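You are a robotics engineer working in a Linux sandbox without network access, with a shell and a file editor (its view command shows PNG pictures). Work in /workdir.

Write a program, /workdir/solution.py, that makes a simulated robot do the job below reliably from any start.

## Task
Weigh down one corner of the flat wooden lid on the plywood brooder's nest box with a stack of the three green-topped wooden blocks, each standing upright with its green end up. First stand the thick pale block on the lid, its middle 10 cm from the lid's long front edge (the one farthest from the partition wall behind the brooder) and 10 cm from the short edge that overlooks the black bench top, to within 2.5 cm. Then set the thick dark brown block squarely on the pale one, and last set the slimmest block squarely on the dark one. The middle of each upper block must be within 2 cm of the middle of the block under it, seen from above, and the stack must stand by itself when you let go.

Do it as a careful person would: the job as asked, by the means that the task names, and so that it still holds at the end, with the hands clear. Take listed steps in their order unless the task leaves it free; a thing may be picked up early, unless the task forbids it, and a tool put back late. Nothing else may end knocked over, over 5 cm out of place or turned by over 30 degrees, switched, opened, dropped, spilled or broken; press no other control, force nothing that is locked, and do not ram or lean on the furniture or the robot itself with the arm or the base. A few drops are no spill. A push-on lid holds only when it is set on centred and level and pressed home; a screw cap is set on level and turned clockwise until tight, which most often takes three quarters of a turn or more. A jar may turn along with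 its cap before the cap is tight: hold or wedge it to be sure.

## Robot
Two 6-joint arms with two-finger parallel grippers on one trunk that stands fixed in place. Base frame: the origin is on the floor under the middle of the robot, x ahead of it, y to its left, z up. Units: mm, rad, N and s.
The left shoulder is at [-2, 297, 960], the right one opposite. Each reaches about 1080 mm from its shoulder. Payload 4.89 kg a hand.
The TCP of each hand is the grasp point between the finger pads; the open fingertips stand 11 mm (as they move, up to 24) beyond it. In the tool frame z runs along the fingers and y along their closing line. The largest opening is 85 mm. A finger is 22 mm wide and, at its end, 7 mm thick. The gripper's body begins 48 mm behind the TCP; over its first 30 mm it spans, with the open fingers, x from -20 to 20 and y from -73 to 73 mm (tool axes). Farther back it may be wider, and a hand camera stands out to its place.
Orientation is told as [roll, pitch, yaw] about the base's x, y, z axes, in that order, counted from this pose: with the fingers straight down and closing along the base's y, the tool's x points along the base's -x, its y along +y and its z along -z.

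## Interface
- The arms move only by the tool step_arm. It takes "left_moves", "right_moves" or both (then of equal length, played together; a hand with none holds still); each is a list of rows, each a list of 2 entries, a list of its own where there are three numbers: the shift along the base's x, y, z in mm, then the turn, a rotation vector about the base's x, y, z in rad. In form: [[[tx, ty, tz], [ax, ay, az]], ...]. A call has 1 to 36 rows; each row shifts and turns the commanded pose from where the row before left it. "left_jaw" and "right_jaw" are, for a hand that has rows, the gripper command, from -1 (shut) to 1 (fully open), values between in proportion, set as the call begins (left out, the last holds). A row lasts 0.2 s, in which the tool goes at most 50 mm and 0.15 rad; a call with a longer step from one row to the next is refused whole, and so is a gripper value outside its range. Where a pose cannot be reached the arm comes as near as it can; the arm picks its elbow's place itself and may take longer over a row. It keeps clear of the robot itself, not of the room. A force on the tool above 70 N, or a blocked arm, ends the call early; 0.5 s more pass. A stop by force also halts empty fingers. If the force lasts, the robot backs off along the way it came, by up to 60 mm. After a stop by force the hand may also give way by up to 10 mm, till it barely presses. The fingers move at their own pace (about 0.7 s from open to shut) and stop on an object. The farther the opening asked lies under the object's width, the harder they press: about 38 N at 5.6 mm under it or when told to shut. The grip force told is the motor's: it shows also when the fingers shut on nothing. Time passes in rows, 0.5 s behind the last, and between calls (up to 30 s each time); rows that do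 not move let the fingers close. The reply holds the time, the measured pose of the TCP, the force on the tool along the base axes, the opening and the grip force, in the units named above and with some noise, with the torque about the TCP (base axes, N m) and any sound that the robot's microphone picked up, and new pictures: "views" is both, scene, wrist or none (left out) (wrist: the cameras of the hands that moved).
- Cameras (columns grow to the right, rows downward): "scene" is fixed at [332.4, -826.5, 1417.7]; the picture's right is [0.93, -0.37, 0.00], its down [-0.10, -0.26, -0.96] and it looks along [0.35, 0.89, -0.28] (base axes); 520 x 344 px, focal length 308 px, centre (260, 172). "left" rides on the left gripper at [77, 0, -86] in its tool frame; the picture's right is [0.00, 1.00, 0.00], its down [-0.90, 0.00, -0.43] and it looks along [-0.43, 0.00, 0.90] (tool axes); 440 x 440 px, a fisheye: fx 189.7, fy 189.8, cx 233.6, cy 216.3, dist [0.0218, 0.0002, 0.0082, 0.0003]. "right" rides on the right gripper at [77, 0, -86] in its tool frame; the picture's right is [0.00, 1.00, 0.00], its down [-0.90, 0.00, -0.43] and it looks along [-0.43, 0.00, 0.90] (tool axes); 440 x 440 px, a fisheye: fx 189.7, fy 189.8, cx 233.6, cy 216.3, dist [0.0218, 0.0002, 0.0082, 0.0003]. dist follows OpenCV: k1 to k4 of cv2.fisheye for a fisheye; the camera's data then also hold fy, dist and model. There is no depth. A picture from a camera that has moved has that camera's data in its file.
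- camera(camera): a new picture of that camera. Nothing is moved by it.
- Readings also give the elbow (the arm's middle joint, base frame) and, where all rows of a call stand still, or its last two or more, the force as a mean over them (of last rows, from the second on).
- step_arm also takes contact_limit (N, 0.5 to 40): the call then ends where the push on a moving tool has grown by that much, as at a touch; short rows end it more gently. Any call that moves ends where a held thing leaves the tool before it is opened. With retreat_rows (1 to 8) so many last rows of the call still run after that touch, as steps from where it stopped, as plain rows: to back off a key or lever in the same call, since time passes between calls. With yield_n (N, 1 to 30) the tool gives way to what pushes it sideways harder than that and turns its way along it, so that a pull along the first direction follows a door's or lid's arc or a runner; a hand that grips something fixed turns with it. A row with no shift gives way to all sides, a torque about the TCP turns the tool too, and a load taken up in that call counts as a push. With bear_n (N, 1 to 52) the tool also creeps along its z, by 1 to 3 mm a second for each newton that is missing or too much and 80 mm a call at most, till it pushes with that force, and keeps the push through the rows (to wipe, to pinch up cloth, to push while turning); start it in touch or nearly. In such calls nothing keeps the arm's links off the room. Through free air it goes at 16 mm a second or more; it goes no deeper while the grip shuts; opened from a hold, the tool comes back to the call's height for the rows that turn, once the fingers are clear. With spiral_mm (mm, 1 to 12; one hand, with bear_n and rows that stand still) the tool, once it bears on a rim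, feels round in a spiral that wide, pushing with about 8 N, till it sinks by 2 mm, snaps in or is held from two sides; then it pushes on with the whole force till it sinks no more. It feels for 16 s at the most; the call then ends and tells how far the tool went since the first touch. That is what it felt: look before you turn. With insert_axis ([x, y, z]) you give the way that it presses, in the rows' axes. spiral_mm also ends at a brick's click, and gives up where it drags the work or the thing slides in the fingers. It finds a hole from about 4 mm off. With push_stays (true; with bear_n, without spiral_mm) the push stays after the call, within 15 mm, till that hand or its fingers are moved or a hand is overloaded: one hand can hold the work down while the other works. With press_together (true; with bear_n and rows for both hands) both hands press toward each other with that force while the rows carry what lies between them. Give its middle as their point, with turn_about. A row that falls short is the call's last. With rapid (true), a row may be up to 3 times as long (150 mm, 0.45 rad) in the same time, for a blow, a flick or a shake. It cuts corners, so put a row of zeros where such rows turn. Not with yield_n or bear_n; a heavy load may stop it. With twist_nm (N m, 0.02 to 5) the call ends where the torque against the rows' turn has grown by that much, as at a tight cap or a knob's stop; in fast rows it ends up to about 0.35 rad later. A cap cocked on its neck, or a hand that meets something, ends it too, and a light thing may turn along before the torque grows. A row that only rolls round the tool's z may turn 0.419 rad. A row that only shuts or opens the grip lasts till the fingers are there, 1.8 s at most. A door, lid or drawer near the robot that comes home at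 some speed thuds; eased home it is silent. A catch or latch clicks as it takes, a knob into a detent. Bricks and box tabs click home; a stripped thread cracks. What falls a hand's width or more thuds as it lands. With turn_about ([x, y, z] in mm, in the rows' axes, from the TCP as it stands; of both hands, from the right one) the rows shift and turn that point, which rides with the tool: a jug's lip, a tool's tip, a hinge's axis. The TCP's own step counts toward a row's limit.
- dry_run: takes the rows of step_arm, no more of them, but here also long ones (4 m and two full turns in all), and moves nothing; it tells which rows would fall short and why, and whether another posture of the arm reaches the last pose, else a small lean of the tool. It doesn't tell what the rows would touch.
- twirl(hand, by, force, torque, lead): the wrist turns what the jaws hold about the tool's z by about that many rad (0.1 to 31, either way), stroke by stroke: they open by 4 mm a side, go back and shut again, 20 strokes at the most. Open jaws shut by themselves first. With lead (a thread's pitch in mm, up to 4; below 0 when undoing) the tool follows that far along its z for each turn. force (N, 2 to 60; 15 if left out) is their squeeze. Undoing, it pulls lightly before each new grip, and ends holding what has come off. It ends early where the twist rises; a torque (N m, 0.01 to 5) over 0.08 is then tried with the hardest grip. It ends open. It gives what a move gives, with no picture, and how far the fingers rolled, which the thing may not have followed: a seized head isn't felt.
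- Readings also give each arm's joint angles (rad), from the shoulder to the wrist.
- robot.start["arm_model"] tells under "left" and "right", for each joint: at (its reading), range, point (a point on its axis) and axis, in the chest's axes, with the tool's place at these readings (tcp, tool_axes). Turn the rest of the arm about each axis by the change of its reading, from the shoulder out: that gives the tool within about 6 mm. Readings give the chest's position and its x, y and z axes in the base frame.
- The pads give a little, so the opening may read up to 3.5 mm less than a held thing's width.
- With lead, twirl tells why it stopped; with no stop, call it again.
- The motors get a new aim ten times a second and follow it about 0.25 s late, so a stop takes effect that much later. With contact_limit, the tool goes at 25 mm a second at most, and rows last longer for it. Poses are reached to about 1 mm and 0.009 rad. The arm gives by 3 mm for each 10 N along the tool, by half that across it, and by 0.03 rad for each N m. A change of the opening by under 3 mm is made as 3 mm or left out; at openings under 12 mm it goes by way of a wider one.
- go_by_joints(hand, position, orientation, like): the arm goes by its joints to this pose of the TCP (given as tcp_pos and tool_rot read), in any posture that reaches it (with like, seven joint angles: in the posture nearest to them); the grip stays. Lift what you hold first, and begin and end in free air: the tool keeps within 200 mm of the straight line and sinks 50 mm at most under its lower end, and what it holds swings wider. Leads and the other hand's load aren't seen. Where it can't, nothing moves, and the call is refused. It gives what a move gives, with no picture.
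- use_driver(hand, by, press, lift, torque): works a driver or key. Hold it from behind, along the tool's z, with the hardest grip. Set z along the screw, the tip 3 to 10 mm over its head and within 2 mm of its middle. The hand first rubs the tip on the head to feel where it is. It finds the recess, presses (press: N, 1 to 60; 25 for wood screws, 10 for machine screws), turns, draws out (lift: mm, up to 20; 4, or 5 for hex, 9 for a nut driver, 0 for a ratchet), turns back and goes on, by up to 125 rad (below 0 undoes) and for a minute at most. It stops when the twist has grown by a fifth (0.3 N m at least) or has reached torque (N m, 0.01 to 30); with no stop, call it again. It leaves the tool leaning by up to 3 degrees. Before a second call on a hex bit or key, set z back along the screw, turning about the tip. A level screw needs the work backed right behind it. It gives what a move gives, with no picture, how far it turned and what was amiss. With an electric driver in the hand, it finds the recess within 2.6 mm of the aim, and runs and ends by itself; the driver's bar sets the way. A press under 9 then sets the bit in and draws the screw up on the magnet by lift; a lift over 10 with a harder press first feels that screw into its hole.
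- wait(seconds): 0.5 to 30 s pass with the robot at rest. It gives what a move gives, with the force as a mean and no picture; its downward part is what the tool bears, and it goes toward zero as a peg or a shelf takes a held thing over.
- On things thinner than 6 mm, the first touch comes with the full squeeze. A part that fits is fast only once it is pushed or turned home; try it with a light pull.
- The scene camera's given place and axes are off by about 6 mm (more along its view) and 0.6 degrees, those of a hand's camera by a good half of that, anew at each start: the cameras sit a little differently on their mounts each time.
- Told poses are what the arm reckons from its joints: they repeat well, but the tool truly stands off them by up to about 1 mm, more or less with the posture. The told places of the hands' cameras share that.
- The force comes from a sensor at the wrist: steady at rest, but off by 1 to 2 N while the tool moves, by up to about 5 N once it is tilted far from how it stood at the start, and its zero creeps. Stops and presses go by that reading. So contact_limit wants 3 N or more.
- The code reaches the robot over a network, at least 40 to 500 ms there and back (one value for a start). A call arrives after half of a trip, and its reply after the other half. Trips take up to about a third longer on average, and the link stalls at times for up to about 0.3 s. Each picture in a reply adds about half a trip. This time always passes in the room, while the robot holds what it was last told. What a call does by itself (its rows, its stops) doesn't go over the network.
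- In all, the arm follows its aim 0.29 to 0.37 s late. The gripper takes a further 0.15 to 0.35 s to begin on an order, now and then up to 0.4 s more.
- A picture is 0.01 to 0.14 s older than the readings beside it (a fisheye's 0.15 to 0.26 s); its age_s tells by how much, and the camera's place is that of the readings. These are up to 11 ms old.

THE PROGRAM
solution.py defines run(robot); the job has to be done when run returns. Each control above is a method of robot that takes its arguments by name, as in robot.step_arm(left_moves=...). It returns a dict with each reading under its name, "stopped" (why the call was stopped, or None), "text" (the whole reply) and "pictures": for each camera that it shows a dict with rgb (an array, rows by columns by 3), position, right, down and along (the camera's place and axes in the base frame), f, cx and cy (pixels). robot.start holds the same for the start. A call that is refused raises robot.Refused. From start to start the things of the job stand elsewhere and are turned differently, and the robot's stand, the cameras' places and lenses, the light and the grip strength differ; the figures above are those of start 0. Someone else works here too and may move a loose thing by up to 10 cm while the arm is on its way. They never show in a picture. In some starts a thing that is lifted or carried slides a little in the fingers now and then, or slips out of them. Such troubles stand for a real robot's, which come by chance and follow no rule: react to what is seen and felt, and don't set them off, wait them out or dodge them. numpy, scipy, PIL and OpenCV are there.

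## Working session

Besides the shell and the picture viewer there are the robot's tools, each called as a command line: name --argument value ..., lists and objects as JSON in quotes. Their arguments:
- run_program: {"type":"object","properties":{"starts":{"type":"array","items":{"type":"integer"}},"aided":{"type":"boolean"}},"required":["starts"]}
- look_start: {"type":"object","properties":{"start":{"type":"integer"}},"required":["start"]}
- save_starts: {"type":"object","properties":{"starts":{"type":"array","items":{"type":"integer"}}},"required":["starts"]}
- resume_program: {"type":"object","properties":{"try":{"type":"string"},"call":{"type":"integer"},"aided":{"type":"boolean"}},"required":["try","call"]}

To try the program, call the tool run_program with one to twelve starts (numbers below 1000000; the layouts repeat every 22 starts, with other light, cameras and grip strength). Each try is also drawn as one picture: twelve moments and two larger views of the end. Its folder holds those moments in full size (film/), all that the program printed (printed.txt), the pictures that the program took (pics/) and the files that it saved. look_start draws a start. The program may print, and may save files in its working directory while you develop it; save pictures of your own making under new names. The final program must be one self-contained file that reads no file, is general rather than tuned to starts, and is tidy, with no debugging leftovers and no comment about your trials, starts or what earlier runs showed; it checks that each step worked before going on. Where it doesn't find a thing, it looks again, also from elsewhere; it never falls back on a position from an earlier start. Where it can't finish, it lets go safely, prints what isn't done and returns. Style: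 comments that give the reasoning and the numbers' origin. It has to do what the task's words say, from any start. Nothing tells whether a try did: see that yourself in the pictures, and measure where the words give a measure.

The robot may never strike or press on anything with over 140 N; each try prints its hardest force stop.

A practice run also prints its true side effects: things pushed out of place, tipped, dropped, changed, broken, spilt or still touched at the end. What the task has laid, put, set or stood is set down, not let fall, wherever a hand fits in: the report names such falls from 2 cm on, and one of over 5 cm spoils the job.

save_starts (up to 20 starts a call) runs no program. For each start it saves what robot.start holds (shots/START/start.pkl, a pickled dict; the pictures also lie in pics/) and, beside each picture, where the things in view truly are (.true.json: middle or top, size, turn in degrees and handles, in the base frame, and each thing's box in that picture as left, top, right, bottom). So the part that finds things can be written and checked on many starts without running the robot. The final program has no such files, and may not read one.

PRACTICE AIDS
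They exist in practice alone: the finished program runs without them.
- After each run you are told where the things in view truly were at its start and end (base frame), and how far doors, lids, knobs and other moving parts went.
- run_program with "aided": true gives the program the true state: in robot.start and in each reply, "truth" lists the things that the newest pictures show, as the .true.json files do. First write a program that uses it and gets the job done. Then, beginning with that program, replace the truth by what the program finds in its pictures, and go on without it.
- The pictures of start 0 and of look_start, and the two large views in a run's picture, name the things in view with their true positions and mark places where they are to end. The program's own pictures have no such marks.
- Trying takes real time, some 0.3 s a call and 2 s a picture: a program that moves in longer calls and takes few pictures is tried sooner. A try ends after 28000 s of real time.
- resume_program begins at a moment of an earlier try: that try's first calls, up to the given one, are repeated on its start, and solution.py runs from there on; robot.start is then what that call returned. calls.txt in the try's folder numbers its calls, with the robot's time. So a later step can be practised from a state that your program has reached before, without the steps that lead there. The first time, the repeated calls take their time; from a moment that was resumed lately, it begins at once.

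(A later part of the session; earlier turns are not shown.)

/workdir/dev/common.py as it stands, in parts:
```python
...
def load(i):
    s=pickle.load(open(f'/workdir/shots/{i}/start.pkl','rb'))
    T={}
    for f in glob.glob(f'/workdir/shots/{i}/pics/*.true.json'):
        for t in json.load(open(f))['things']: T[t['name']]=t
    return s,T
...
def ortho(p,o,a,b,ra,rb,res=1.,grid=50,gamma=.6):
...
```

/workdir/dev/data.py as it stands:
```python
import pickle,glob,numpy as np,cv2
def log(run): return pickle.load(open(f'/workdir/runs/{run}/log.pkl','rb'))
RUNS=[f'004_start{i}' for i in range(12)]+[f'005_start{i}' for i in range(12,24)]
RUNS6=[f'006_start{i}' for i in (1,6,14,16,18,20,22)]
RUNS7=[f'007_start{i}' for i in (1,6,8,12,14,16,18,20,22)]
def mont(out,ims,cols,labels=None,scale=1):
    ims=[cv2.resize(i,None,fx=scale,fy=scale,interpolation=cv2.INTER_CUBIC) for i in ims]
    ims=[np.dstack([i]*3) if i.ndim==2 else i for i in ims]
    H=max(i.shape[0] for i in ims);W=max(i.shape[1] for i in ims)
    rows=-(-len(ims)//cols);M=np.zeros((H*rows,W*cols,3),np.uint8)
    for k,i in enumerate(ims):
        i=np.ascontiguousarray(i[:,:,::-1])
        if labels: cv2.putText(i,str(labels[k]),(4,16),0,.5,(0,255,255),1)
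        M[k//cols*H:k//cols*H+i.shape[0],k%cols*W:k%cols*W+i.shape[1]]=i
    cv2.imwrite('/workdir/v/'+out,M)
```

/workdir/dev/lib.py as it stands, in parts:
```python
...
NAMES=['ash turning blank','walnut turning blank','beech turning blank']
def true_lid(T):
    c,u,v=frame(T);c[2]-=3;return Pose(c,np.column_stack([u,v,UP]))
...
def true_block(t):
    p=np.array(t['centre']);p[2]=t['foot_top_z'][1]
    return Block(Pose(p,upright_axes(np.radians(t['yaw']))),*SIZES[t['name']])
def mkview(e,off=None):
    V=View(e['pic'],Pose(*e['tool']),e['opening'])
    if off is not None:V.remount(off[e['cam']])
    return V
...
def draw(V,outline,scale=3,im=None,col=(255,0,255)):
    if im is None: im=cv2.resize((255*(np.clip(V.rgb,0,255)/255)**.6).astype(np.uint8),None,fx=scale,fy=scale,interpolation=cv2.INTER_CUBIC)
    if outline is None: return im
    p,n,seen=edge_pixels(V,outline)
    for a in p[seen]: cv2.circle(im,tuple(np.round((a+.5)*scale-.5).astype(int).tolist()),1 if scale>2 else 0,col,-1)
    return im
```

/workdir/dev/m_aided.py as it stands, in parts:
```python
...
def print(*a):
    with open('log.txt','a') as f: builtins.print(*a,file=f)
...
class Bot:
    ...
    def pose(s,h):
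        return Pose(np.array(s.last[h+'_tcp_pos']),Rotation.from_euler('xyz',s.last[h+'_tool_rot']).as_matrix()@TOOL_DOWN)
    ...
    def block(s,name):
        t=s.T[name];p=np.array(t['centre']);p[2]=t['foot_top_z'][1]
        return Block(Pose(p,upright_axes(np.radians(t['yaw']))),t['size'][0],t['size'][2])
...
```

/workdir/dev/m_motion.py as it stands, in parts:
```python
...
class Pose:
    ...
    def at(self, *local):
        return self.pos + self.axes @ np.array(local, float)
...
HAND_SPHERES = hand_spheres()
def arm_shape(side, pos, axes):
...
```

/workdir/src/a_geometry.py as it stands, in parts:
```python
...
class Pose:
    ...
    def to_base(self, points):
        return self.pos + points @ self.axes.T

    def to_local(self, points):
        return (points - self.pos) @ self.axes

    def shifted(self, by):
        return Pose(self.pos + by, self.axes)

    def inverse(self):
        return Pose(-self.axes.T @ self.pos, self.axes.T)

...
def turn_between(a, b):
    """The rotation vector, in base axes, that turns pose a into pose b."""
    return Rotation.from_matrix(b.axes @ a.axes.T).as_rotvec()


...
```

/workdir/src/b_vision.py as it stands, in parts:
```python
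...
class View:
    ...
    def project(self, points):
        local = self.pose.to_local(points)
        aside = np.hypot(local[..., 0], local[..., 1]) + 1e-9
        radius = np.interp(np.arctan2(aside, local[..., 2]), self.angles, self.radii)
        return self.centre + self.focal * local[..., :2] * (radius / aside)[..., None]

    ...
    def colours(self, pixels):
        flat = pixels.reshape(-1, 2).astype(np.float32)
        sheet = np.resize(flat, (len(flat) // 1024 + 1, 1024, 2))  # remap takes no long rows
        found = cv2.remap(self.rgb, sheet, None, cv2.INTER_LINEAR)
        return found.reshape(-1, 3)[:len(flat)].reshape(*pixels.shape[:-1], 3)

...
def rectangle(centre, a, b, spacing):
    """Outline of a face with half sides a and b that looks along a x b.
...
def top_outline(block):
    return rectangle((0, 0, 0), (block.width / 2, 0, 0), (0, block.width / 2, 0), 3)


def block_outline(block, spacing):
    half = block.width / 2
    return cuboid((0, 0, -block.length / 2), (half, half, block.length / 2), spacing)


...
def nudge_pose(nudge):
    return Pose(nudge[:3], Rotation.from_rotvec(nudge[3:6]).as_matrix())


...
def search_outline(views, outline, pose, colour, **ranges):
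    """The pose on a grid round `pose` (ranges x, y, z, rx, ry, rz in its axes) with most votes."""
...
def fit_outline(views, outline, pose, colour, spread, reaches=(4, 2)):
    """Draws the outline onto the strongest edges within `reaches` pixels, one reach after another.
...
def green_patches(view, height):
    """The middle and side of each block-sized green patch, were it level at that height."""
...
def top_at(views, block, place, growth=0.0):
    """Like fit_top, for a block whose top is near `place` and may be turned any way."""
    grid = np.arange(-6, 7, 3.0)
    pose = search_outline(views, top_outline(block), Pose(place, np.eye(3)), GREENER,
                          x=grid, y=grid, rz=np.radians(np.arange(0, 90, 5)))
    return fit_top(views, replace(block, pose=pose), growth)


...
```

View /workdir/v/a.png

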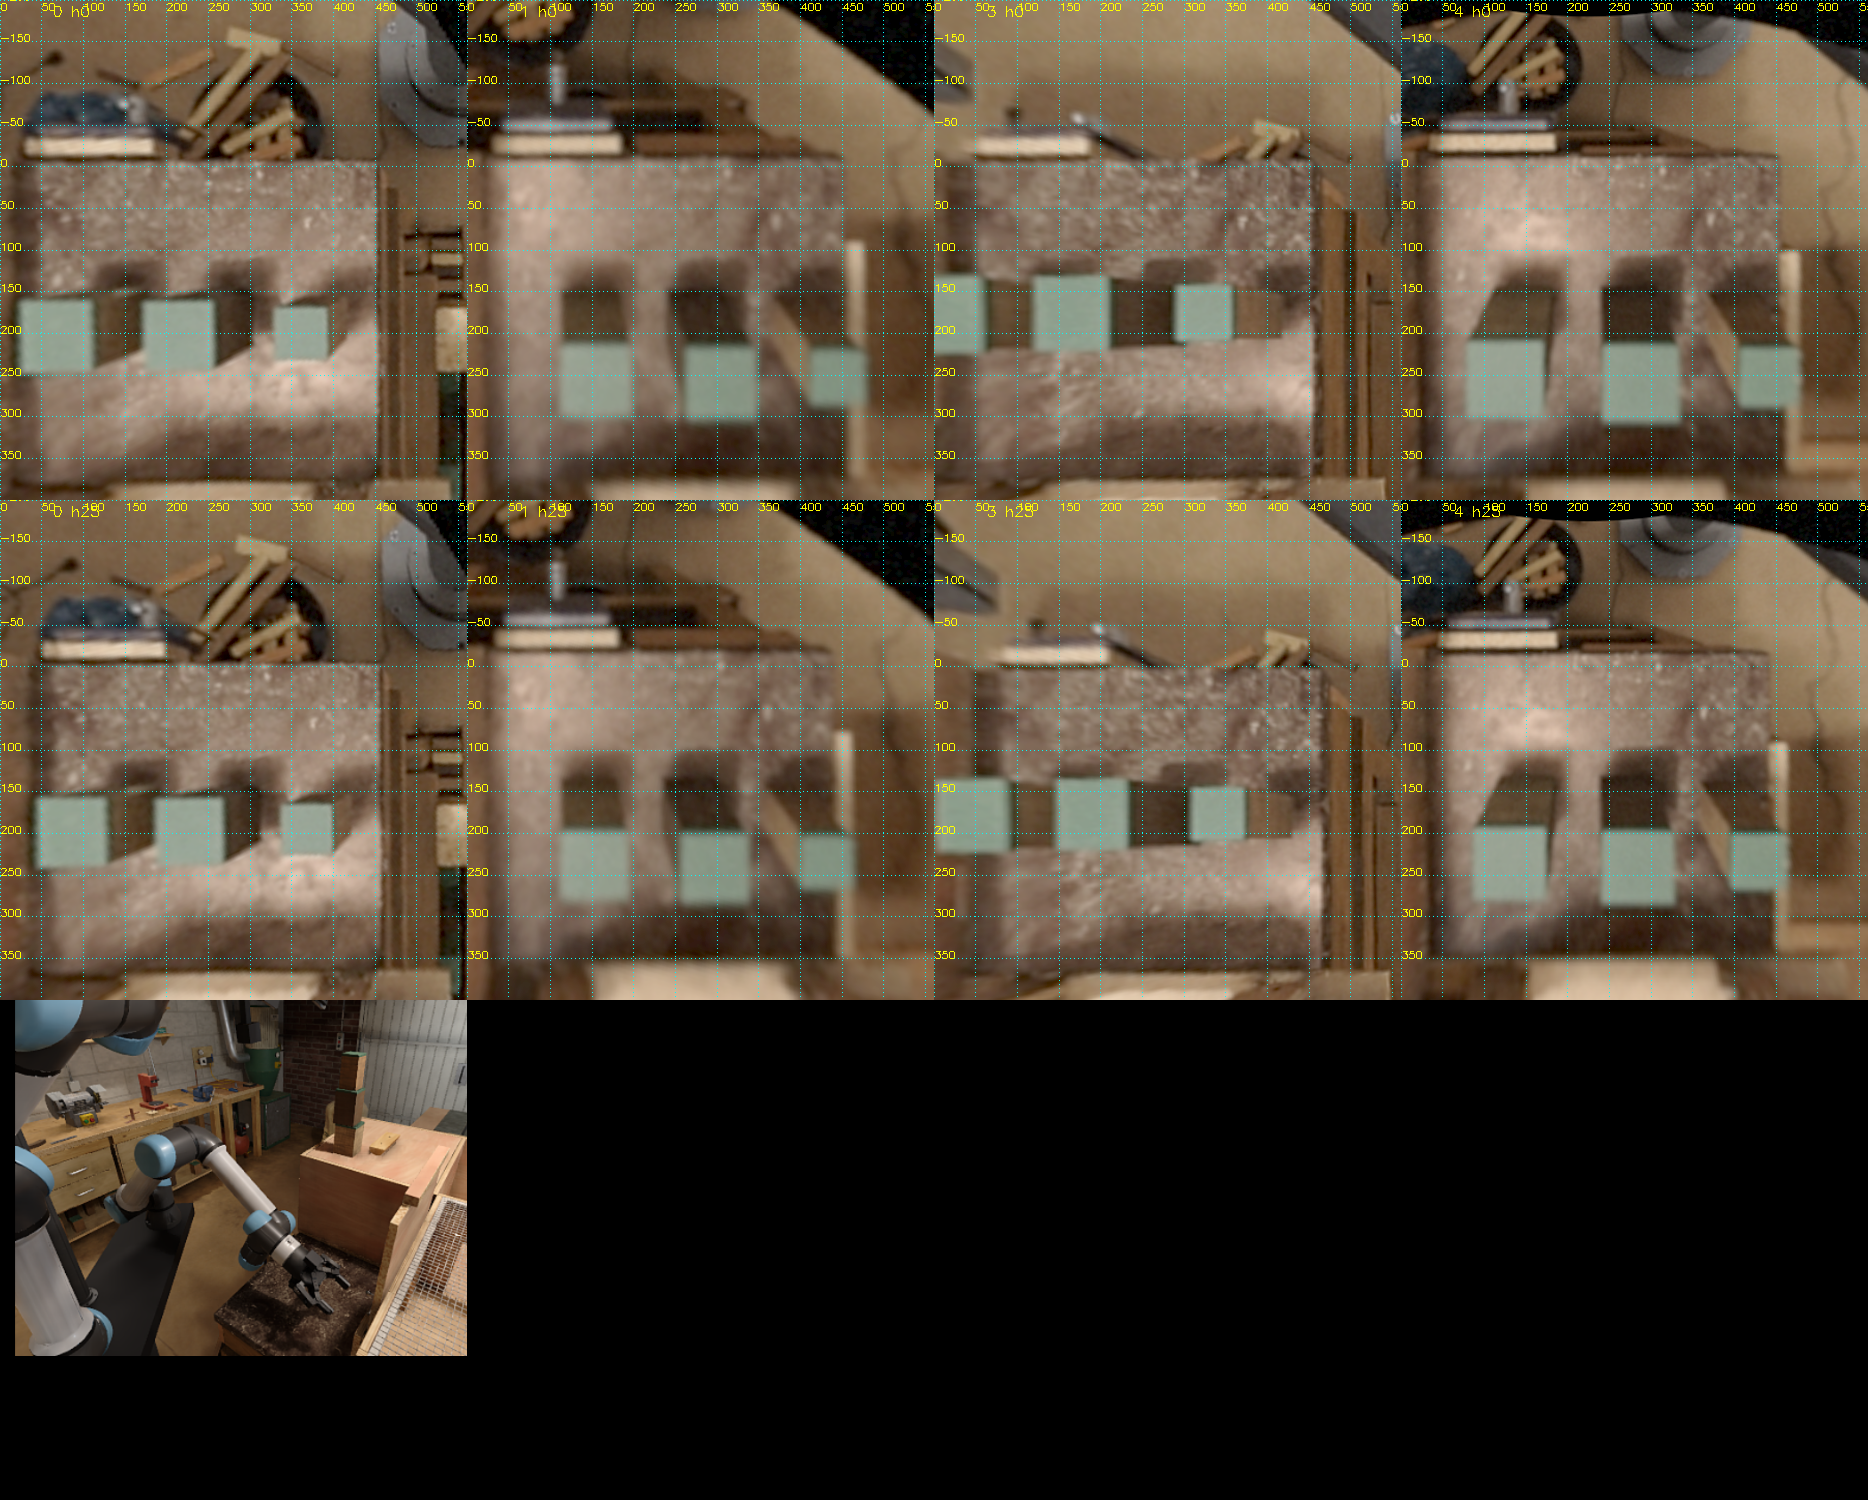

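```bash
cd /workdir/dev && grep -l "leant" /workdir/runs/*/log.txt /workdir/runs/*/printed.txt; grep -h "leant" /workdir/runs/00[3456]*/*.txt | cut -c1-260 | head; cat > t8.py <<'E'
from p1 import *
for r in ['004_start5','005_start12','005_start19','004_start11','005_start20','007_start12','007_start20']:
    L=log(r);lid=true_lid(L[0]['truth'])
    for e in L:
        if e['tag'][:5]=='held0':
            P=Pose(*e['tool']);ok,p,rad=arm_shape('left',P.pos[None],P.axes[None]);loc=lid.to_local(p[0])+(0,0,320);n=len(HAND_SPHERES)
            print(r,e['tag'],np.degrees(np.arccos(-P.axes[2,2])).round(),'w2',loc[n+5].round(),'w1',loc[n+10].round(),'elbow',loc[n+19].round())
E
python3 t8.py
cat > t7.py <<'E'
from lib import *
from common import ortho
OFF=pickle.load(open('off.pkl','rb'));ims=[];lab=[]
for r in RUNS[:22]:
    L=log(r);TL=true_lid(L[0]['truth']);k=4
    V=mkview(L[k],OFF[r]);p=dict(L[k]['pic']);p['position']=V.pose.pos
    ims.append(ortho(p,TL.at(0,0,BENCH),TL.axes[:,0],TL.axes[:,1],(-50,600),(-200,200),2,100)[:,:,::-1]);lab.append('            '+r[9:])
mont('a.png',ims,5,lab)
E
python3 t7.py
```

```text
/workdir/runs/007_start14/log.txt
/workdir/runs/007_start16/log.txt
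/workdir/runs/007_start20/log.txt
/workdir/runs/007_start22/log.txt
/workdir/runs/007_start8/log.txt
004_start5 held0:ash 60.0 w2 [ 168. -100.  121.] w1 [  49. -161.  121.] elbow [ 174. -403.  403.]
004_start5 held0:wal 60.0 w2 [ 283. -100.  122.] w1 [ 154. -137.  122.] elbow [ 227. -391.  411.]
004_start5 held0:bee 70.0 w2 [390. -94.  67.] w1 [ 257. -105.   67.] elbow [ 277. -345.  376.]
005_start12 held0:ash 60.0 w2 [ 163. -100.  119.] w1 [  38. -148.  119.] elbow [ 138. -411.  392.]
005_start12 held0:wal 60.0 w2 [ 277. -101.  123.] w1 [ 145. -123.  123.] elbow [ 192. -401.  396.]
005_start12 held0:bee 70.0 w2 [386. -94.  66.] w1 [252. -91.  66.] elbow [ 246. -356.  355.]
005_start19 held0:ash 60.0 w2 [177. -98. 121.] w1 [  64. -170.  121.] elbow [ 205. -395.  409.]
005_start19 held0:wal 60.0 w2 [ 291. -100.  122.] w1 [ 166. -148.  122.] elbow [ 257. -385.  420.]
005_start19 held0:bee 70.0 w2 [397. -94.  67.] w1 [ 265. -115.   67.] elbow [ 300. -335.  390.]
004_start11 held0:ash 60.0 w2 [ 167. -100.  122.] w1 [  45. -154.  122.] elbow [ 143. -373.  432.]
004_start11 held0:wal 60.0 w2 [ 282. -100.  124.] w1 [ 151. -126.  124.] elbow [ 197. -360.  435.]
004_start11 held0:bee 70.0 w2 [391. -94.  66.] w1 [257. -91.  66.] elbow [ 252. -307.  394.]
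005_start20 held0:ash 60.0 w2 [ 171. -100.  121.] w1 [  54. -165.  121.] elbow [ 176. -386.  420.]
005_start20 held0:wal 60.0 w2 [ 285. -100.  124.] w1 [ 157. -140.  124.] elbow [ 230. -375.  429.]
005_start20 held0:bee 70.0 w2 [395. -93.  64.] w1 [ 261. -104.   64.] elbow [ 279. -320.  391.]
007_start12 held0:ash 60.0 w2 [ 162. -102.   94.] w1 [  37. -150.   94.] elbow [ 132. -400.  380.]
007_start12 held0:wal 60.0 w2 [ 275. -103.   97.] w1 [ 143. -126.   97.] elbow [ 189. -389.  384.]
007_start20 held0:ash 60.0 w2 [ 173. -102.   95.] w1 [  55. -167.   95.] elbow [ 169. -373.  408.]
007_start20 held0:wal 60.0 w2 [ 285. -103.   96.] w1 [ 157. -143.   96.] elbow [ 224. -359.  416.]
007_start20 held0:bee 62.0 w2 [395. -96.  80.] w1 [ 261. -108.   80.] elbow [ 280. -332.  401.]
```

View /workdir/v/a.png

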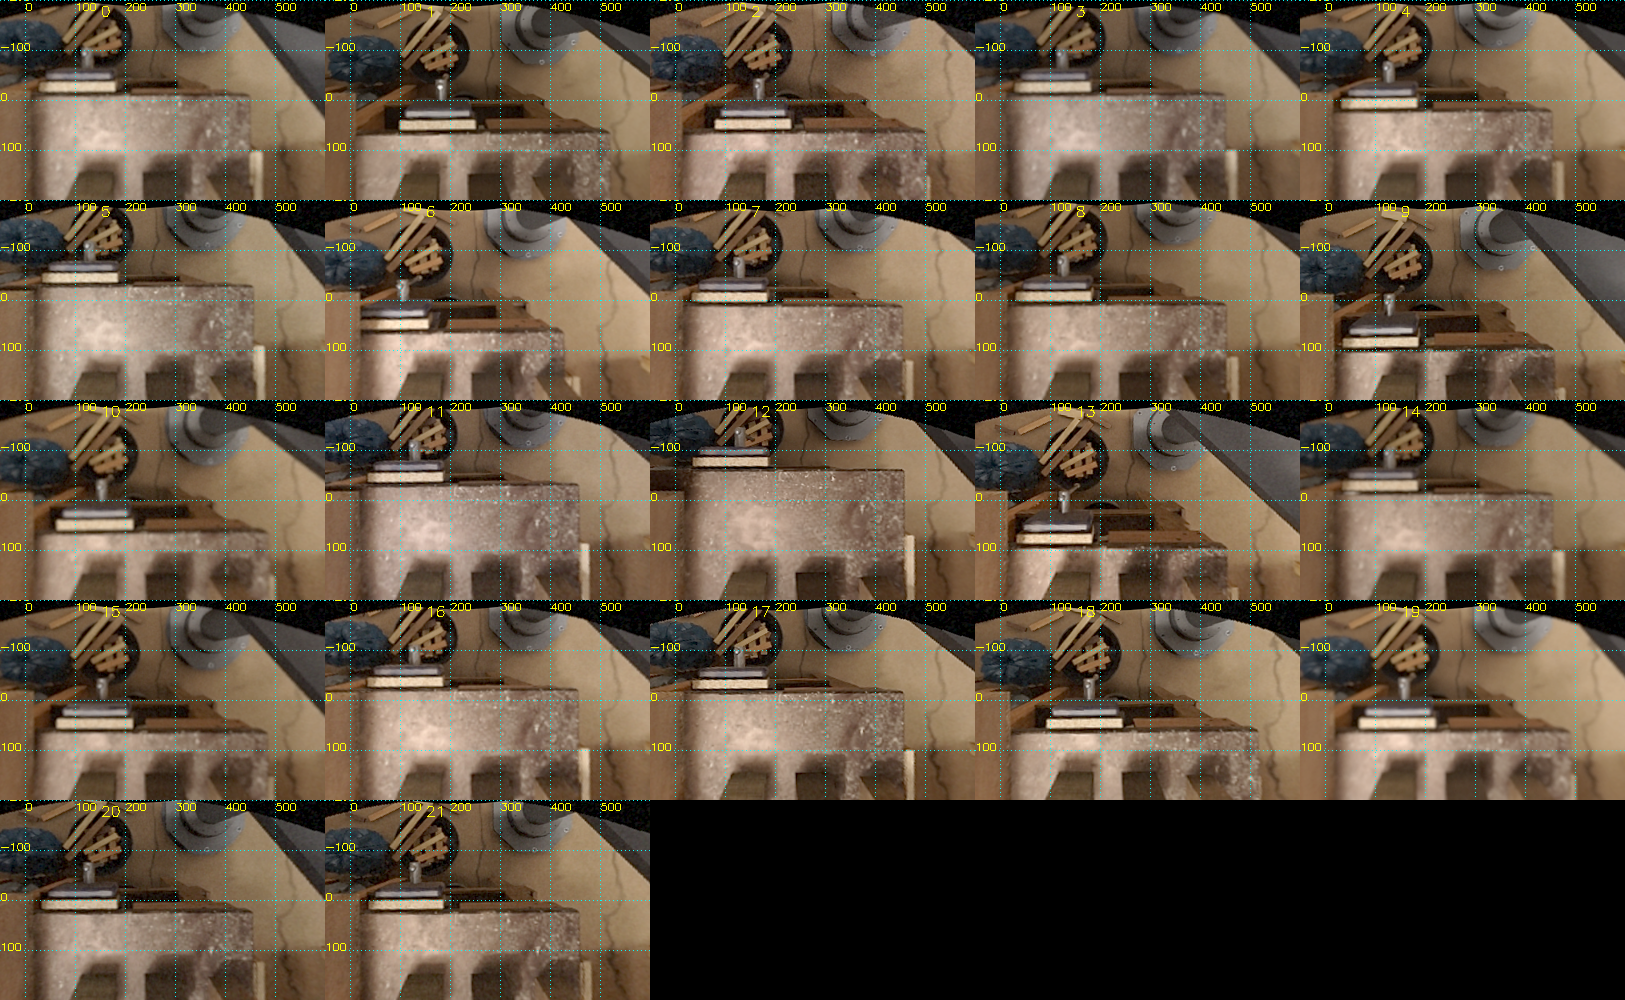

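```bash
cd /workdir/dev && cat > t9.py <<'E'
from lib import *
OFF=pickle.load(open('off.pkl','rb'));R={};ims=[];lab=[];rng=np.random.default_rng(0)
for r in RUNS+RUNS7:
    L=log(r);TL=true_lid(L[0]['truth'])
    for e in L:
        if e['tag'][:3] not in('aft','far','nea'):continue
        n=[k for k in NAMES if k[:3]==e['tag'][-3:]][0];V=mkview(e,OFF[r]);B=true_block(e['truth'][n])
        P=[p for p in green_patches(V,B.pose.pos[2]+rng.normal()*1.5) if np.linalg.norm(p[0]-B.pose.pos)<50]
        if not P: print('none',r,e['tag']);ims.append(draw(V,None,2)[60:560,260:680]);lab.append(r+e['tag']);continue
        b,q=top_at([V],B,P[0][0])
        def err(b,q): return np.r_[(b.pose.pos-B.pose.pos)@TL.axes,(np.degrees(turn_between(B.pose,b.pose)[2])+45)%90-45,q*10,P[0][1]-B.width,(P[0][0]-B.pose.pos)@TL.axes[:,1]]
        R.setdefault(e['tag'],[]).append(err(b,q))
        if np.abs(err(b,q)[:4]).max()>7 or q<.6: print(r,e['tag'],err(b,q));ims.append(draw(V,b.pose.to_base(top_outline(b)),2)[60:560,260:680]);lab.append(r+e['tag'])
        p,_,q=fit_outline([V],block_outline(b,3),b.pose,None,(5,5,3,0,0,.1,0),(3,2))
        R.setdefault(e['tag']+' box',[]).append(err(replace(b,pose=p),q))
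for k,v in sorted(R.items()): print(k.ljust(14),len(v),np.mean(v,0),np.std(v,0),np.abs(v).max(0),np.min(v,0)[4].round(1))
if ims: mont('a.png',ims[:8],4,lab)
E
time python3 t9.py
```

```text
none 004_start0 after:bee
none 004_start2 after:ash
none 004_start2 after:wal
none 004_start2 after:bee
none 004_start3 after:bee
none 004_start4 after:bee
004_start7 after:ash [-0.3 10.1 -6.1  0.1  7.5 -5.7 -5.5]
none 004_start7 after:bee
004_start8 after:ash [-1.1  7.7 -6.0  0.0  8.2 -5.4 -8.1]
none 004_start8 after:bee
none 004_start9 after:bee
none 004_start10 after:bee
004_start11 after:ash [  2.5  -7.1  -4.1  -0.9   6.6 -27.7 -22.3]
004_start11 after:wal [  4.3 -20.5   5.7  -0.2   7.5 -23.2 -18.0]
none 004_start11 after:bee
none 005_start12 after:bee
005_start13 after:ash [-0.0 10.3 -7.2 -0.1  7.5 -5.7 -5.8]
none 005_start13 after:bee
005_start15 after:ash [ -0.0   8.2  -6.4   0.4   9.6  -6.9 -11.6]
none 005_start15 after:bee
005_start18 after:ash [ 1.4  7.7 -6.1 -0.5  8.4 -3.7 -8.5]
005_start19 after:ash [  0.1  -7.3   1.9  -6.2   4.6  -7.9 -12.7]
none 005_start19 after:bee
005_start20 after:ash [-0.6  7.0 -3.5  0.0  8.2 -1.4  1.1]
005_start22 after:ash [ 1.9  8.0 -5.6 -0.3  7.5 -6.4 -5.2]
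005_start23 after:ash [ 0.6  8.7 -5.9 -0.2  7.5 -8.8 -8.8]
none 005_start23 after:bee
007_start1 after:wal [  1.3 -11.6   5.0  -0.3   7.9   0.3  -4.3]
none 007_start1 after:bee
007_start6 after:ash [ 18.7  -3.6   0.8   0.0   6.6 -25.7 -20.7]
007_start6 after:wal [ 11.1  -4.7   1.8  28.9   2.5 -27.5 -13.8]
none 007_start6 after:bee
007_start8 after:wal [  1.4 -13.3   4.4  -0.1   9.5 -19.3 -20.6]
none 007_start8 after:bee
none 007_start14 after:bee
007_start16 after:wal [  2.9  -7.6   1.8  -0.9  10.0  -8.1 -14.0]
none 007_start16 after:bee
007_start18 after:ash [ -4.1 -18.6   9.6  -0.6   7.1   8.1  -9.1]
none 007_start18 after:bee
007_start20 after:wal [-34.1   1.5   2.1 -10.0   3.2  23.6  -4.7]
none 007_start20 after:bee
007_start22 after:wal [  4.3 -13.0   4.5   0.3   7.9 -22.2 -15.8]
007_start22 after:bee [  2.5  -8.8   2.1  -0.0   7.5  -8.8 -14.3]
after:ash      31 [  0.8   3.6  -3.1  -0.3   8.3  -7.5 -10.2] [ 3.5  5.9  3.1  1.2  1.2  7.0  5.5] [ 18.7  18.6   9.6   6.2  10.0  27.7  22.3] 4.6
after:ash box  31 [  0.9   1.8  -1.6  -0.3   8.5  -7.5 -10.2] [ 3.8  4.5  2.6  0.4  1.0  7.0  5.5] [ 20.5  22.2  12.0   1.0   9.9  27.7  22.3] 5.0
after:bee      4 [  1.7  -5.4   0.8   0.2   9.4 -15.9 -22.0] [ 0.7  2.2  1.0  0.6  1.1  4.9  4.5] [  2.5   8.8   2.1   1.2  10.0  22.0  25.3] 7.5
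after:bee box  4 [  2.0   0.1  -0.9  -0.2   9.4 -15.9 -22.0] [ 0.8  1.9  0.9  0.3  0.4  4.9  4.5] [  3.0   2.8   1.8   0.6   9.9  22.0  25.3] 8.9
after:wal      26 [ -0.5  -0.9  -0.7   0.6   9.1  -6.6 -11.8] [ 7.2  6.6  2.9  6.0  1.9  9.3  4.8] [ 34.1  20.5   5.7  28.9  10.0  27.5  20.6] 2.5
after:wal box  26 [  0.0  -0.4  -0.7   0.4   8.0  -6.6 -11.8] [ 7.5  6.4  2.8  6.3  2.0  9.3  4.8] [ 35.6  19.8   5.4  30.0  10.0  27.5  20.6] 1.8
far:ash        33 [ 0.4 -0.9 -0.9 -0.1  9.9  0.9 -3.9] [ 1.2  1.6  0.8  0.4  0.2  1.1  2.5] [  2.7   4.1   2.3   0.9  10.0   3.2  10.9] 9.3
far:ash box    33 [ 0.5  1.8 -2.6 -0.2  9.5  0.9 -3.9] [ 1.2  1.0  0.7  0.4  0.3  1.1  2.5] [  2.9   5.0   3.8   0.9   9.9   3.2  10.9] 8.6
far:bee        29 [-0.0 -3.1  0.5 -0.1  9.9  1.8 -5.2] [ 1.2  1.4  1.0  0.5  0.1  1.1  3.0] [  2.2   6.7   3.4   1.3  10.0   3.4  14.0] 9.3
far:bee box    29 [ 0.0 -0.5 -1.2  0.2  8.7  1.8 -5.2] [ 1.2  1.0  0.7  0.6  0.4  1.1  3.0] [  2.3   3.4   2.3   1.7   9.5   3.4  14.0] 7.6
far:wal        32 [ 0.3 -1.5 -0.8 -0.2  9.9  0.8 -5.9] [ 1.2  1.3  1.0  0.4  0.2  1.4  2.5] [  2.3   4.2   3.1   1.1  10.0   3.5  11.7] 8.9
far:wal box    32 [ 0.3  1.1 -2.5  0.1  8.2  0.8 -5.9] [ 1.2  0.7  1.0  0.5  0.6  1.4  2.5] [  2.5   2.7   5.1   1.0   9.2   3.5  11.7] 7.0
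near:ash       33 [-0.2 -0.3 -1.2  0.2  9.5  0.3 -8.0] [ 1.0  0.8  0.5  0.4  0.5  1.6  3.1] [  2.3   1.9   2.0   0.8  10.0   4.0  14.1] 8.0
near:ash box   33 [-0.0  0.9 -1.4 -0.1  9.3  0.3 -8.0] [ 1.1  0.6  0.6  0.4  0.3  1.6  3.1] [  2.2   2.1   2.5   0.8   9.8   4.0  14.1] 8.5
near:bee       29 [-0.1 -0.6 -1.0 -0.6  9.2  0.6 -9.6] [ 0.8  0.9  0.6  0.4  0.6  1.9  4.0] [  1.4   2.5   3.0   1.6  10.0   4.4  19.5] 7.9
near:bee box   29 [-0.3  0.0 -0.9 -0.1  8.5  0.6 -9.6] [ 0.8  0.7  0.6  0.6  0.4  1.9  4.0] [  1.6   1.4   2.9   1.1   9.1   4.4  19.5] 7.4
near:wal       32 [ 0.0  0.0 -1.5  0.1  9.5  0.1 -8.2] [ 0.9  1.1  0.8  0.6  0.6  2.1  3.7] [  1.6   2.7   4.3   2.3  10.0   4.8  17.3] 7.2
near:wal box   32 [ 0.1  1.0 -1.5 -0.1  8.6  0.1 -8.2] [ 0.9  0.7  0.7  0.4  0.4  2.1  3.7] [  1.8   2.6   3.8   1.0   9.4   4.8  17.3] 7.8
real	0m13.242s
user	0m25.540s
sys	0m0.436s
```

View /workdir/v/a.png

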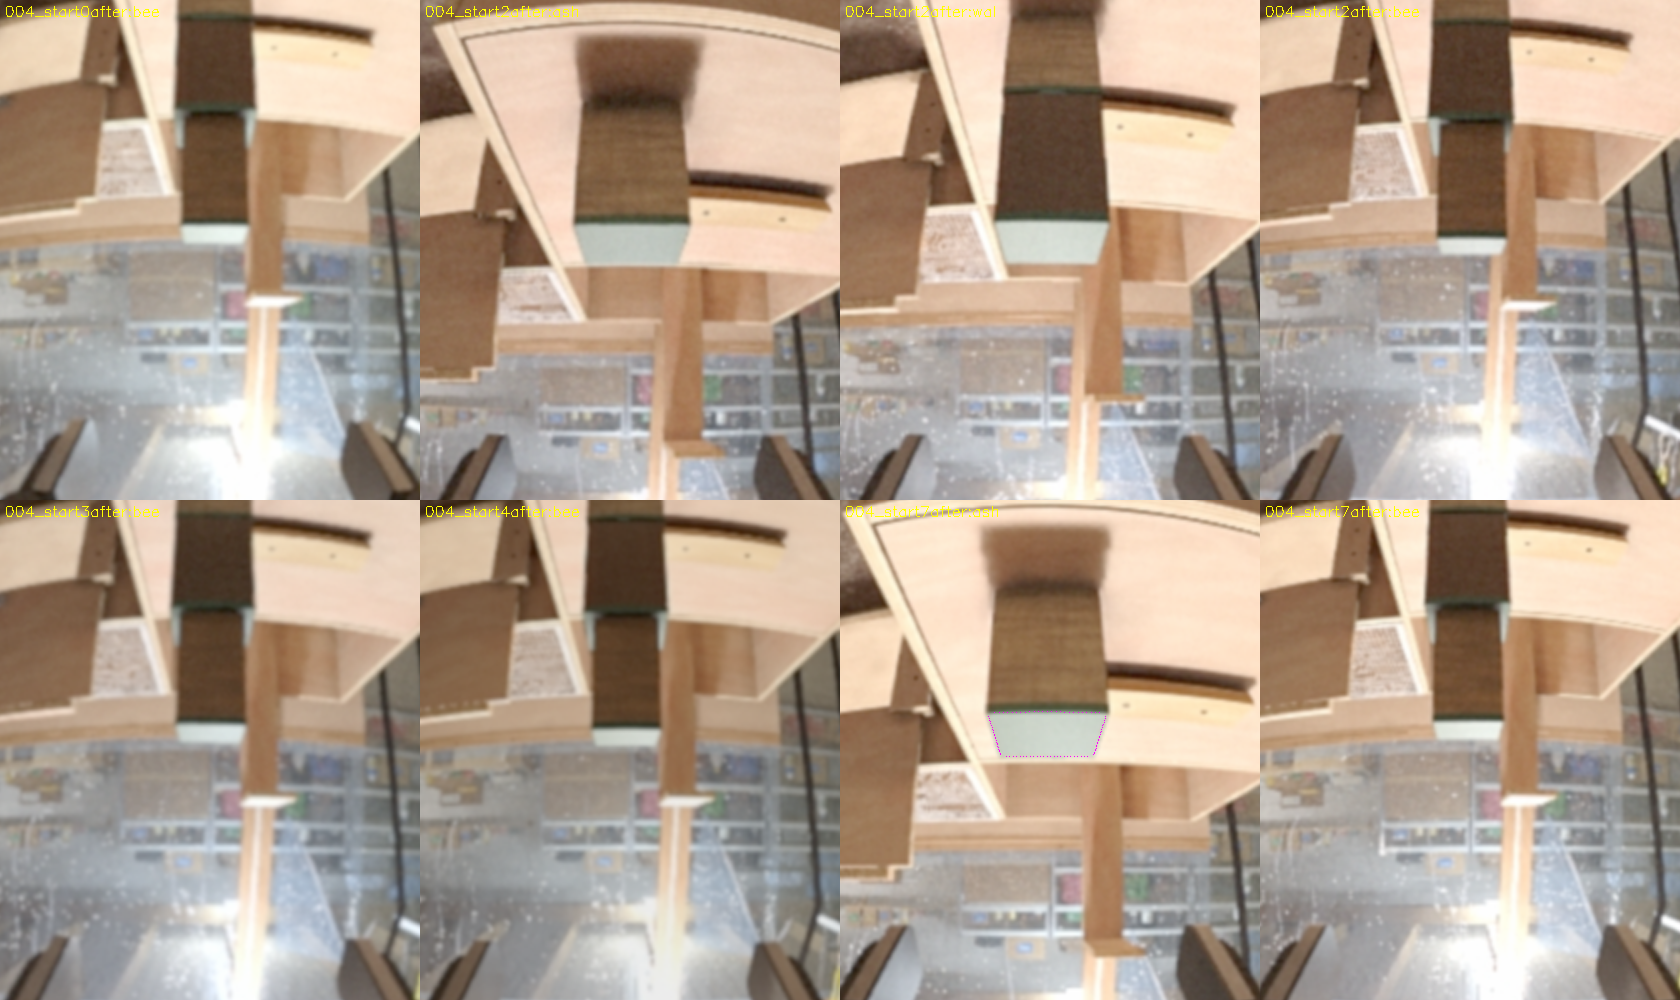

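```bash
cd /workdir/dev && cat > t9.py <<'E'
from lib import *
OFF=pickle.load(open('off.pkl','rb'));R={};ims=[];lab=[];rng=np.random.default_rng(0)
def locate(views, block, span=21,sz=3):
    middle = Pose(block.middle, np.eye(3))
    rel = middle.inverse() @ block.pose
    grid=np.arange(-span,span+1,3.)
    middle = search_outline(views, rel.to_base(block_outline(block, 9)), middle, ANY_COLOUR, x=grid, y=grid, rz=np.radians([-10,-5,0,5,10]))
    middle,_,q = fit_outline(views, rel.to_base(block_outline(block, 3)), middle, ANY_COLOUR, (5,5,sz,0,0,.1,0),(4,3,2))
    return replace(block,pose=middle@rel),q
for r in RUNS+RUNS7:
    L=log(r);TL=true_lid(L[0]['truth'])
    for e in L:
        if e['tag'][:3] not in('aft','far') and e['tag'] not in('held3:wal','held3:bee'):continue
        n=[k for k in NAMES if k[:3]==e['tag'][-3:]][0]
        if e['tag'][0]=='h': n=NAMES[NAMES.index(n)-1]
        V=mkview(e,OFF[r]);B=true_block(e['truth'][n])
        def err(b,q): return np.r_[(b.pose.pos-B.pose.pos)@TL.axes,(np.degrees(turn_between(B.pose,b.pose)[2])+45)%90-45,q*10]
        G=replace(B,pose=B.pose@nudge_pose(np.r_[rng.uniform(-15,15,2),rng.normal()*1.5,0,0,rng.uniform(-.15,.15)]))
        for sz in (3,.3):
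            b,q=locate([V],G,sz=sz)
            R.setdefault(e['tag']+str(sz),[]).append(err(b,q))
            if sz==3 and (np.abs(err(b,q)[:4]).max()>7 or q<.65): print(r,e['tag'],err(b,q));ims.append(draw(V,b.pose.to_base(block_outline(b,3)),2)[60:560,260:780]);lab.append(r+e['tag'])
        b,q=locate([V],replace(B,pose=B.pose.shifted(TL.axes@((50,40,0) if e['tag'][0]!='h' else (-50,0,0)))));R.setdefault(e['tag']+' neg',[]).append(err(b,q))
for k,v in sorted(R.items()): print(k.ljust(14),len(v),np.mean(v,0),np.std(v,0),np.abs(v).max(0),np.min(v,0)[4].round(1))
if ims: mont('a.png',ims[:6],3,lab)
E
time python3 t9.py
```

```text
004_start3 held3:bee [ 1.2 -8.5  0.4 -3.1  6.9]
004_start5 after:wal [  5.9  -0.3  -0.9 -10.1   6.8]
004_start10 after:wal [ 4.4  2.0 -1.3 -9.8  6.8]
005_start15 after:bee [  1.2 -14.9   2.1   2.7   7.1]
005_start19 after:wal [ 4.2  0.9 -3.7 -9.1  6.3]
007_start1 after:ash [ 3.3  0.6 -0.2 -8.4  7.2]
007_start14 after:wal [  5.2   1.1  -3.5 -11.1   5.5]
after:ash neg  32 [75.0 29.7 -2.9  2.4  4.6] [ 3.7  5.8  3.0  5.4  0.6] [ 83.6  49.1   8.0  10.8   5.9] 3.5
after:ash0.3   32 [ 0.5 -1.5  0.2 -0.7  7.3] [ 1.3  2.9  1.6  1.5  1.4] [ 3.3  8.3  4.2  8.4  9.9] 5.0
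after:ash3     32 [ 0.6  2.0 -1.7 -0.6  8.6] [ 1.1  0.9  0.8  1.4  0.7] [ 3.3  3.9  3.5  8.4  9.9] 7.2
after:bee neg  25 [59.0 24.0  0.4 -4.6  5.7] [  3.2  13.3   2.3   2.1   0.5] [ 66.4  55.8   4.0   8.5   7.0] 4.9
after:bee0.3   25 [ 0.7 -5.5  0.1  1.2  8.0] [ 1.8  6.1  1.9  1.8  1.0] [  4.3  18.3   4.0   4.3   9.8] 6.5
after:bee3     25 [ 0.8  1.2 -1.9  0.4  9.1] [ 1.6  3.9  1.3  0.8  0.6] [  3.6  14.9   4.1   2.7   9.9] 7.1
after:wal neg  27 [78.7 39.3  1.4 -3.3  4.7] [ 4.2  5.6  2.1  6.7  0.5] [ 84.2  47.6   5.9  10.1   5.4] 3.6
after:wal0.3   27 [ 1.9 -0.7 -0.4 -2.6  7.6] [ 1.8  3.3  1.2  3.7  1.3] [  6.0   7.6   2.5  12.2  10.0] 4.9
after:wal3     27 [ 1.9  2.2 -1.9 -2.9  8.3] [ 1.8  1.4  1.0  3.4  1.1] [  5.9   5.4   4.0  11.1  10.0] 5.5
far:ash neg    33 [63.6 42.1 -1.4  5.6  3.4] [  9.8  16.7   1.9   9.6   0.4] [ 74.3  69.3   5.3  17.1   4.3] 2.3
far:ash0.3     33 [ 0.7 -0.8 -0.3  0.2  8.1] [ 1.3  2.1  1.5  0.5  1.2] [ 3.2  5.2  3.3  1.3  9.8] 5.2
far:ash3       33 [ 0.5  1.8 -2.6 -0.2  9.5] [ 1.2  1.0  0.7  0.5  0.3] [ 2.8  5.0  4.1  1.2  9.8] 8.6
far:bee neg    29 [64.7 49.4 -0.3 -4.3  4.5] [ 2.2  5.4  0.9  4.2  0.6] [ 71.4  57.6   2.6  10.9   5.7] 3.2
far:bee0.3     29 [ 0.1 -1.6 -0.4  0.4  8.3] [ 1.3  1.9  1.2  0.6  0.8] [ 2.8  6.5  2.2  2.2  9.3] 5.8
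far:bee3       29 [ 0.0 -0.3 -1.4  0.2  8.8] [ 1.2  1.0  0.6  0.6  0.4] [ 2.3  3.6  2.5  1.4  9.5] 7.7
far:wal neg    32 [74.3 37.1 -0.4  3.4  3.7] [ 6.3  9.5  2.1  6.4  0.4] [ 85.8  57.3   3.8  14.7   4.3] 2.7
far:wal0.3     32 [ 0.7 -2.0  0.2  0.5  7.1] [ 1.3  2.3  1.4  0.6  1.0] [ 3.0  9.2  3.6  1.7  9.2] 5.6
far:wal3       32 [ 0.3  1.0 -2.4  0.1  8.2] [ 1.2  0.8  0.9  0.5  0.6] [ 2.4  2.7  4.2  1.2  9.4] 7.1
held3:bee neg  25 [-68.5  -5.2   0.1  -0.6   5.3] [ 5.2  6.5  0.4  2.2  0.9] [ 74.8  14.8   0.8   7.7   6.6] 2.0
held3:bee0.3   25 [-0.6 -1.4 -0.1  0.7  7.3] [ 2.6  3.0  1.0  1.5  0.9] [ 5.5  8.5  2.7  3.6  8.5] 5.4
held3:bee3     25 [-1.7 -0.1 -0.9  0.4  7.8] [ 2.0  2.6  0.8  1.3  0.5] [ 3.8  8.5  3.0  3.1  8.6] 6.9
held3:wal neg  27 [-69.8   1.2   0.6  -2.2   5.2] [ 3.6  2.9  1.2  2.2  0.5] [ 77.4  11.6   2.4  10.9   6.0] 4.6
held3:wal0.3   27 [-0.7  0.3 -0.6 -0.1  7.6] [ 2.5  2.5  1.4  0.7  1.0] [ 5.9  6.2  4.2  2.4  9.1] 5.7
held3:wal3     27 [-1.9  1.3 -1.6  0.0  8.6] [ 1.1  0.9  1.0  0.4  0.5] [ 3.6  3.2  3.5  0.9  9.5] 7.1
real	1m32.603s
user	2m39.130s
sys	0m4.787s
```

```bash
cd /workdir/dev && python3 - <<'E'
s=open('t9.py').read()
a=s.index('def locate');b=s.index('for r in RUNS')
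s=s[:a]+'''def locate(views, block, span=24,sz=3):
    grid=np.arange(-span,span+1,3.)
    top=rectangle((0,0,0),(block.width/2,0,0),(0,block.width/2,0),8)
    pose = search_outline(views, top, block.pose, GREENER, x=grid, y=grid, rz=np.radians([-10,-5,0,5,10]))
    pose,_,q1 = fit_outline(views, top_outline(block), pose, GREENER, (10,10,1,0,0,.2,0),(5,3))
    pose,_,q = fit_outline(views, block_outline(block, 3), pose, ANY_COLOUR, (5,5,3,0,0,.1,0),(5,3,2))
    g=np.linspace(-.36,.36,5)*block.width;pts=pose.to_base(np.array([(x,y,0) for x in g for y in g]));c=views[0].colours(views[0].project(pts))
    return replace(block,pose=pose),np.array([q,q1,np.mean(c[:,1]>.96*c[:,0])])
'''+s[b:]
s=s.replace('(3,.3)','(3,)').replace('q<.65','q[0]<.65').replace('np.min(v,0)[4]','np.min(v,0)[4:]')
open('t9.py','w').write(s)
E
export OMP_NUM_THREADS=1 OPENBLAS_NUM_THREADS=1; time python3 t9.py
```

```text
007_start6 after:wal [ 5.0 -9.4  4.3 -0.7  7.5  8.5 10.0]
007_start8 after:wal [  1.5 -12.8   4.3   0.4   8.3   8.6  10.0]
007_start16 after:wal [ 3.3 -7.3  2.0 -0.6  7.5 10.0 10.0]
after:ash neg  32 [35.1 18.9  0.4 -4.9  3.8  4.7  4.1] [ 18.9  22.3   1.9   8.2   0.6   1.2   2.7] [ 75.7  72.9   6.6  23.4   4.9   6.8   9.2] [ 2.7  1.6  0.0]
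after:ash3     32 [ 0.4  2.2 -1.8 -0.3  8.7  7.6 10.0] [ 1.1  1.1  0.7  0.4  0.7  1.5  0.0] [  2.5   4.4   3.4   1.1   9.9   9.9  10.0] [  7.5   5.0  10.0]
after:bee neg  25 [55.4 31.6  0.3 -5.3  4.7  5.5  2.2] [ 15.7  19.6   1.2   4.5   1.2   1.3   2.5] [ 74.2  64.3   4.4  17.8   6.4   7.0   7.6] [ 2.4  2.8  0.0]
after:bee3     25 [ 0.8  0.9 -1.8  0.3  9.1  9.8 10.0] [ 1.6  2.4  1.2  0.7  0.5  0.5  0.1] [  3.5   5.7   3.8   1.7   9.8  10.0  10.0] [ 7.9  7.5  9.6]
after:wal neg  27 [ 67.7  42.0   0.5 -11.3   3.9   4.9   0.5] [  8.3  15.4   1.4  10.7   0.9   1.0   0.7] [ 77.4  64.7   4.7  23.7   5.4   6.9   2.4] [ 1.9  2.7  0.0]
after:wal3     27 [ 1.0  1.2 -1.5 -0.6  8.7  9.3 10.0] [ 1.3  4.2  2.1  0.8  0.7  0.9  0.0] [  5.0  12.8   4.3   2.7  10.0  10.0  10.0] [  7.5   7.5  10.0]
far:ash neg    33 [48.6 51.7 -0.2 -2.9  2.2  1.0  0.8] [ 12.4  10.1   1.9   4.9   0.6   0.6   0.8] [ 72.2  68.3   4.3  15.5   3.5   3.4   3.2] [ 1.3  0.2  0.0]
far:ash3       33 [ 0.5  1.8 -2.6 -0.2  9.4  9.9 10.0] [ 1.2  1.0  0.7  0.5  0.3  0.2  0.0] [  2.8   5.0   3.8   1.2   9.8  10.0  10.0] [  8.6   9.3  10.0]
far:bee neg    29 [55.5 35.6 -1.8 -4.2  3.7  1.8  0.8] [ 14.1  18.4   1.7   4.3   1.0   1.0   1.6] [ 68.8  63.9   5.4  13.8   5.6   3.6   5.6] [ 2.0  0.1  0.0]
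far:bee3       29 [ 0.0 -0.4 -1.3  0.2  8.7  9.9 10.0] [ 1.2  1.0  0.7  0.6  0.4  0.2  0.0] [  2.3   3.2   2.3   1.6   9.4  10.0  10.0] [  7.7   9.3  10.0]
far:wal neg    32 [59.4 35.8 -0.8 -1.1  2.3  0.9  0.9] [ 12.0  13.5   1.8   9.2   0.6   0.4   1.0] [ 79.3  60.8   3.9  20.4   4.1   1.9   6.0] [ 1.1  0.3  0.0]
far:wal3       32 [ 0.3  1.0 -2.4  0.1  8.2  9.8 10.0] [ 1.2  0.7  0.9  0.5  0.7  0.6  0.0] [  2.4   2.7   4.7   1.0   9.2  10.0  10.0] [  7.0   6.5  10.0]
held3:bee neg  25 [-28.5  -1.7   0.0   1.4   2.3   3.4   9.0] [ 8.3  3.6  0.8  2.2  1.1  1.0  1.0] [ 56.7   9.0   1.7   6.4   7.5   6.3  10.0] [ 1.5  2.4  6.8]
held3:bee3     25 [-1.4  0.3 -0.8  0.4  7.9  9.5 10.0] [ 2.0  1.5  1.2  0.9  0.4  0.6  0.0] [  3.9   2.9   2.9   2.2   8.6  10.0  10.0] [  7.1   7.5  10.0]
held3:wal neg  27 [-30.8   0.0  -1.0  -0.5   2.9   3.2   5.7] [ 7.5  5.4  2.1  1.1  0.5  0.6  1.4] [ 61.2  22.2   4.0   2.8   3.7   5.0   8.0] [ 1.7  1.7  0.0]
held3:wal3     27 [-2.0  1.4 -1.6  0.0  8.6  9.3 10.0] [ 0.9  0.9  1.0  0.4  0.5  0.8  0.0] [  3.6   3.1   3.6   0.9   9.4  10.0  10.0] [  7.1   7.2  10.0]
real	0m28.931s
user	0m28.375s
sys	0m0.487s
```

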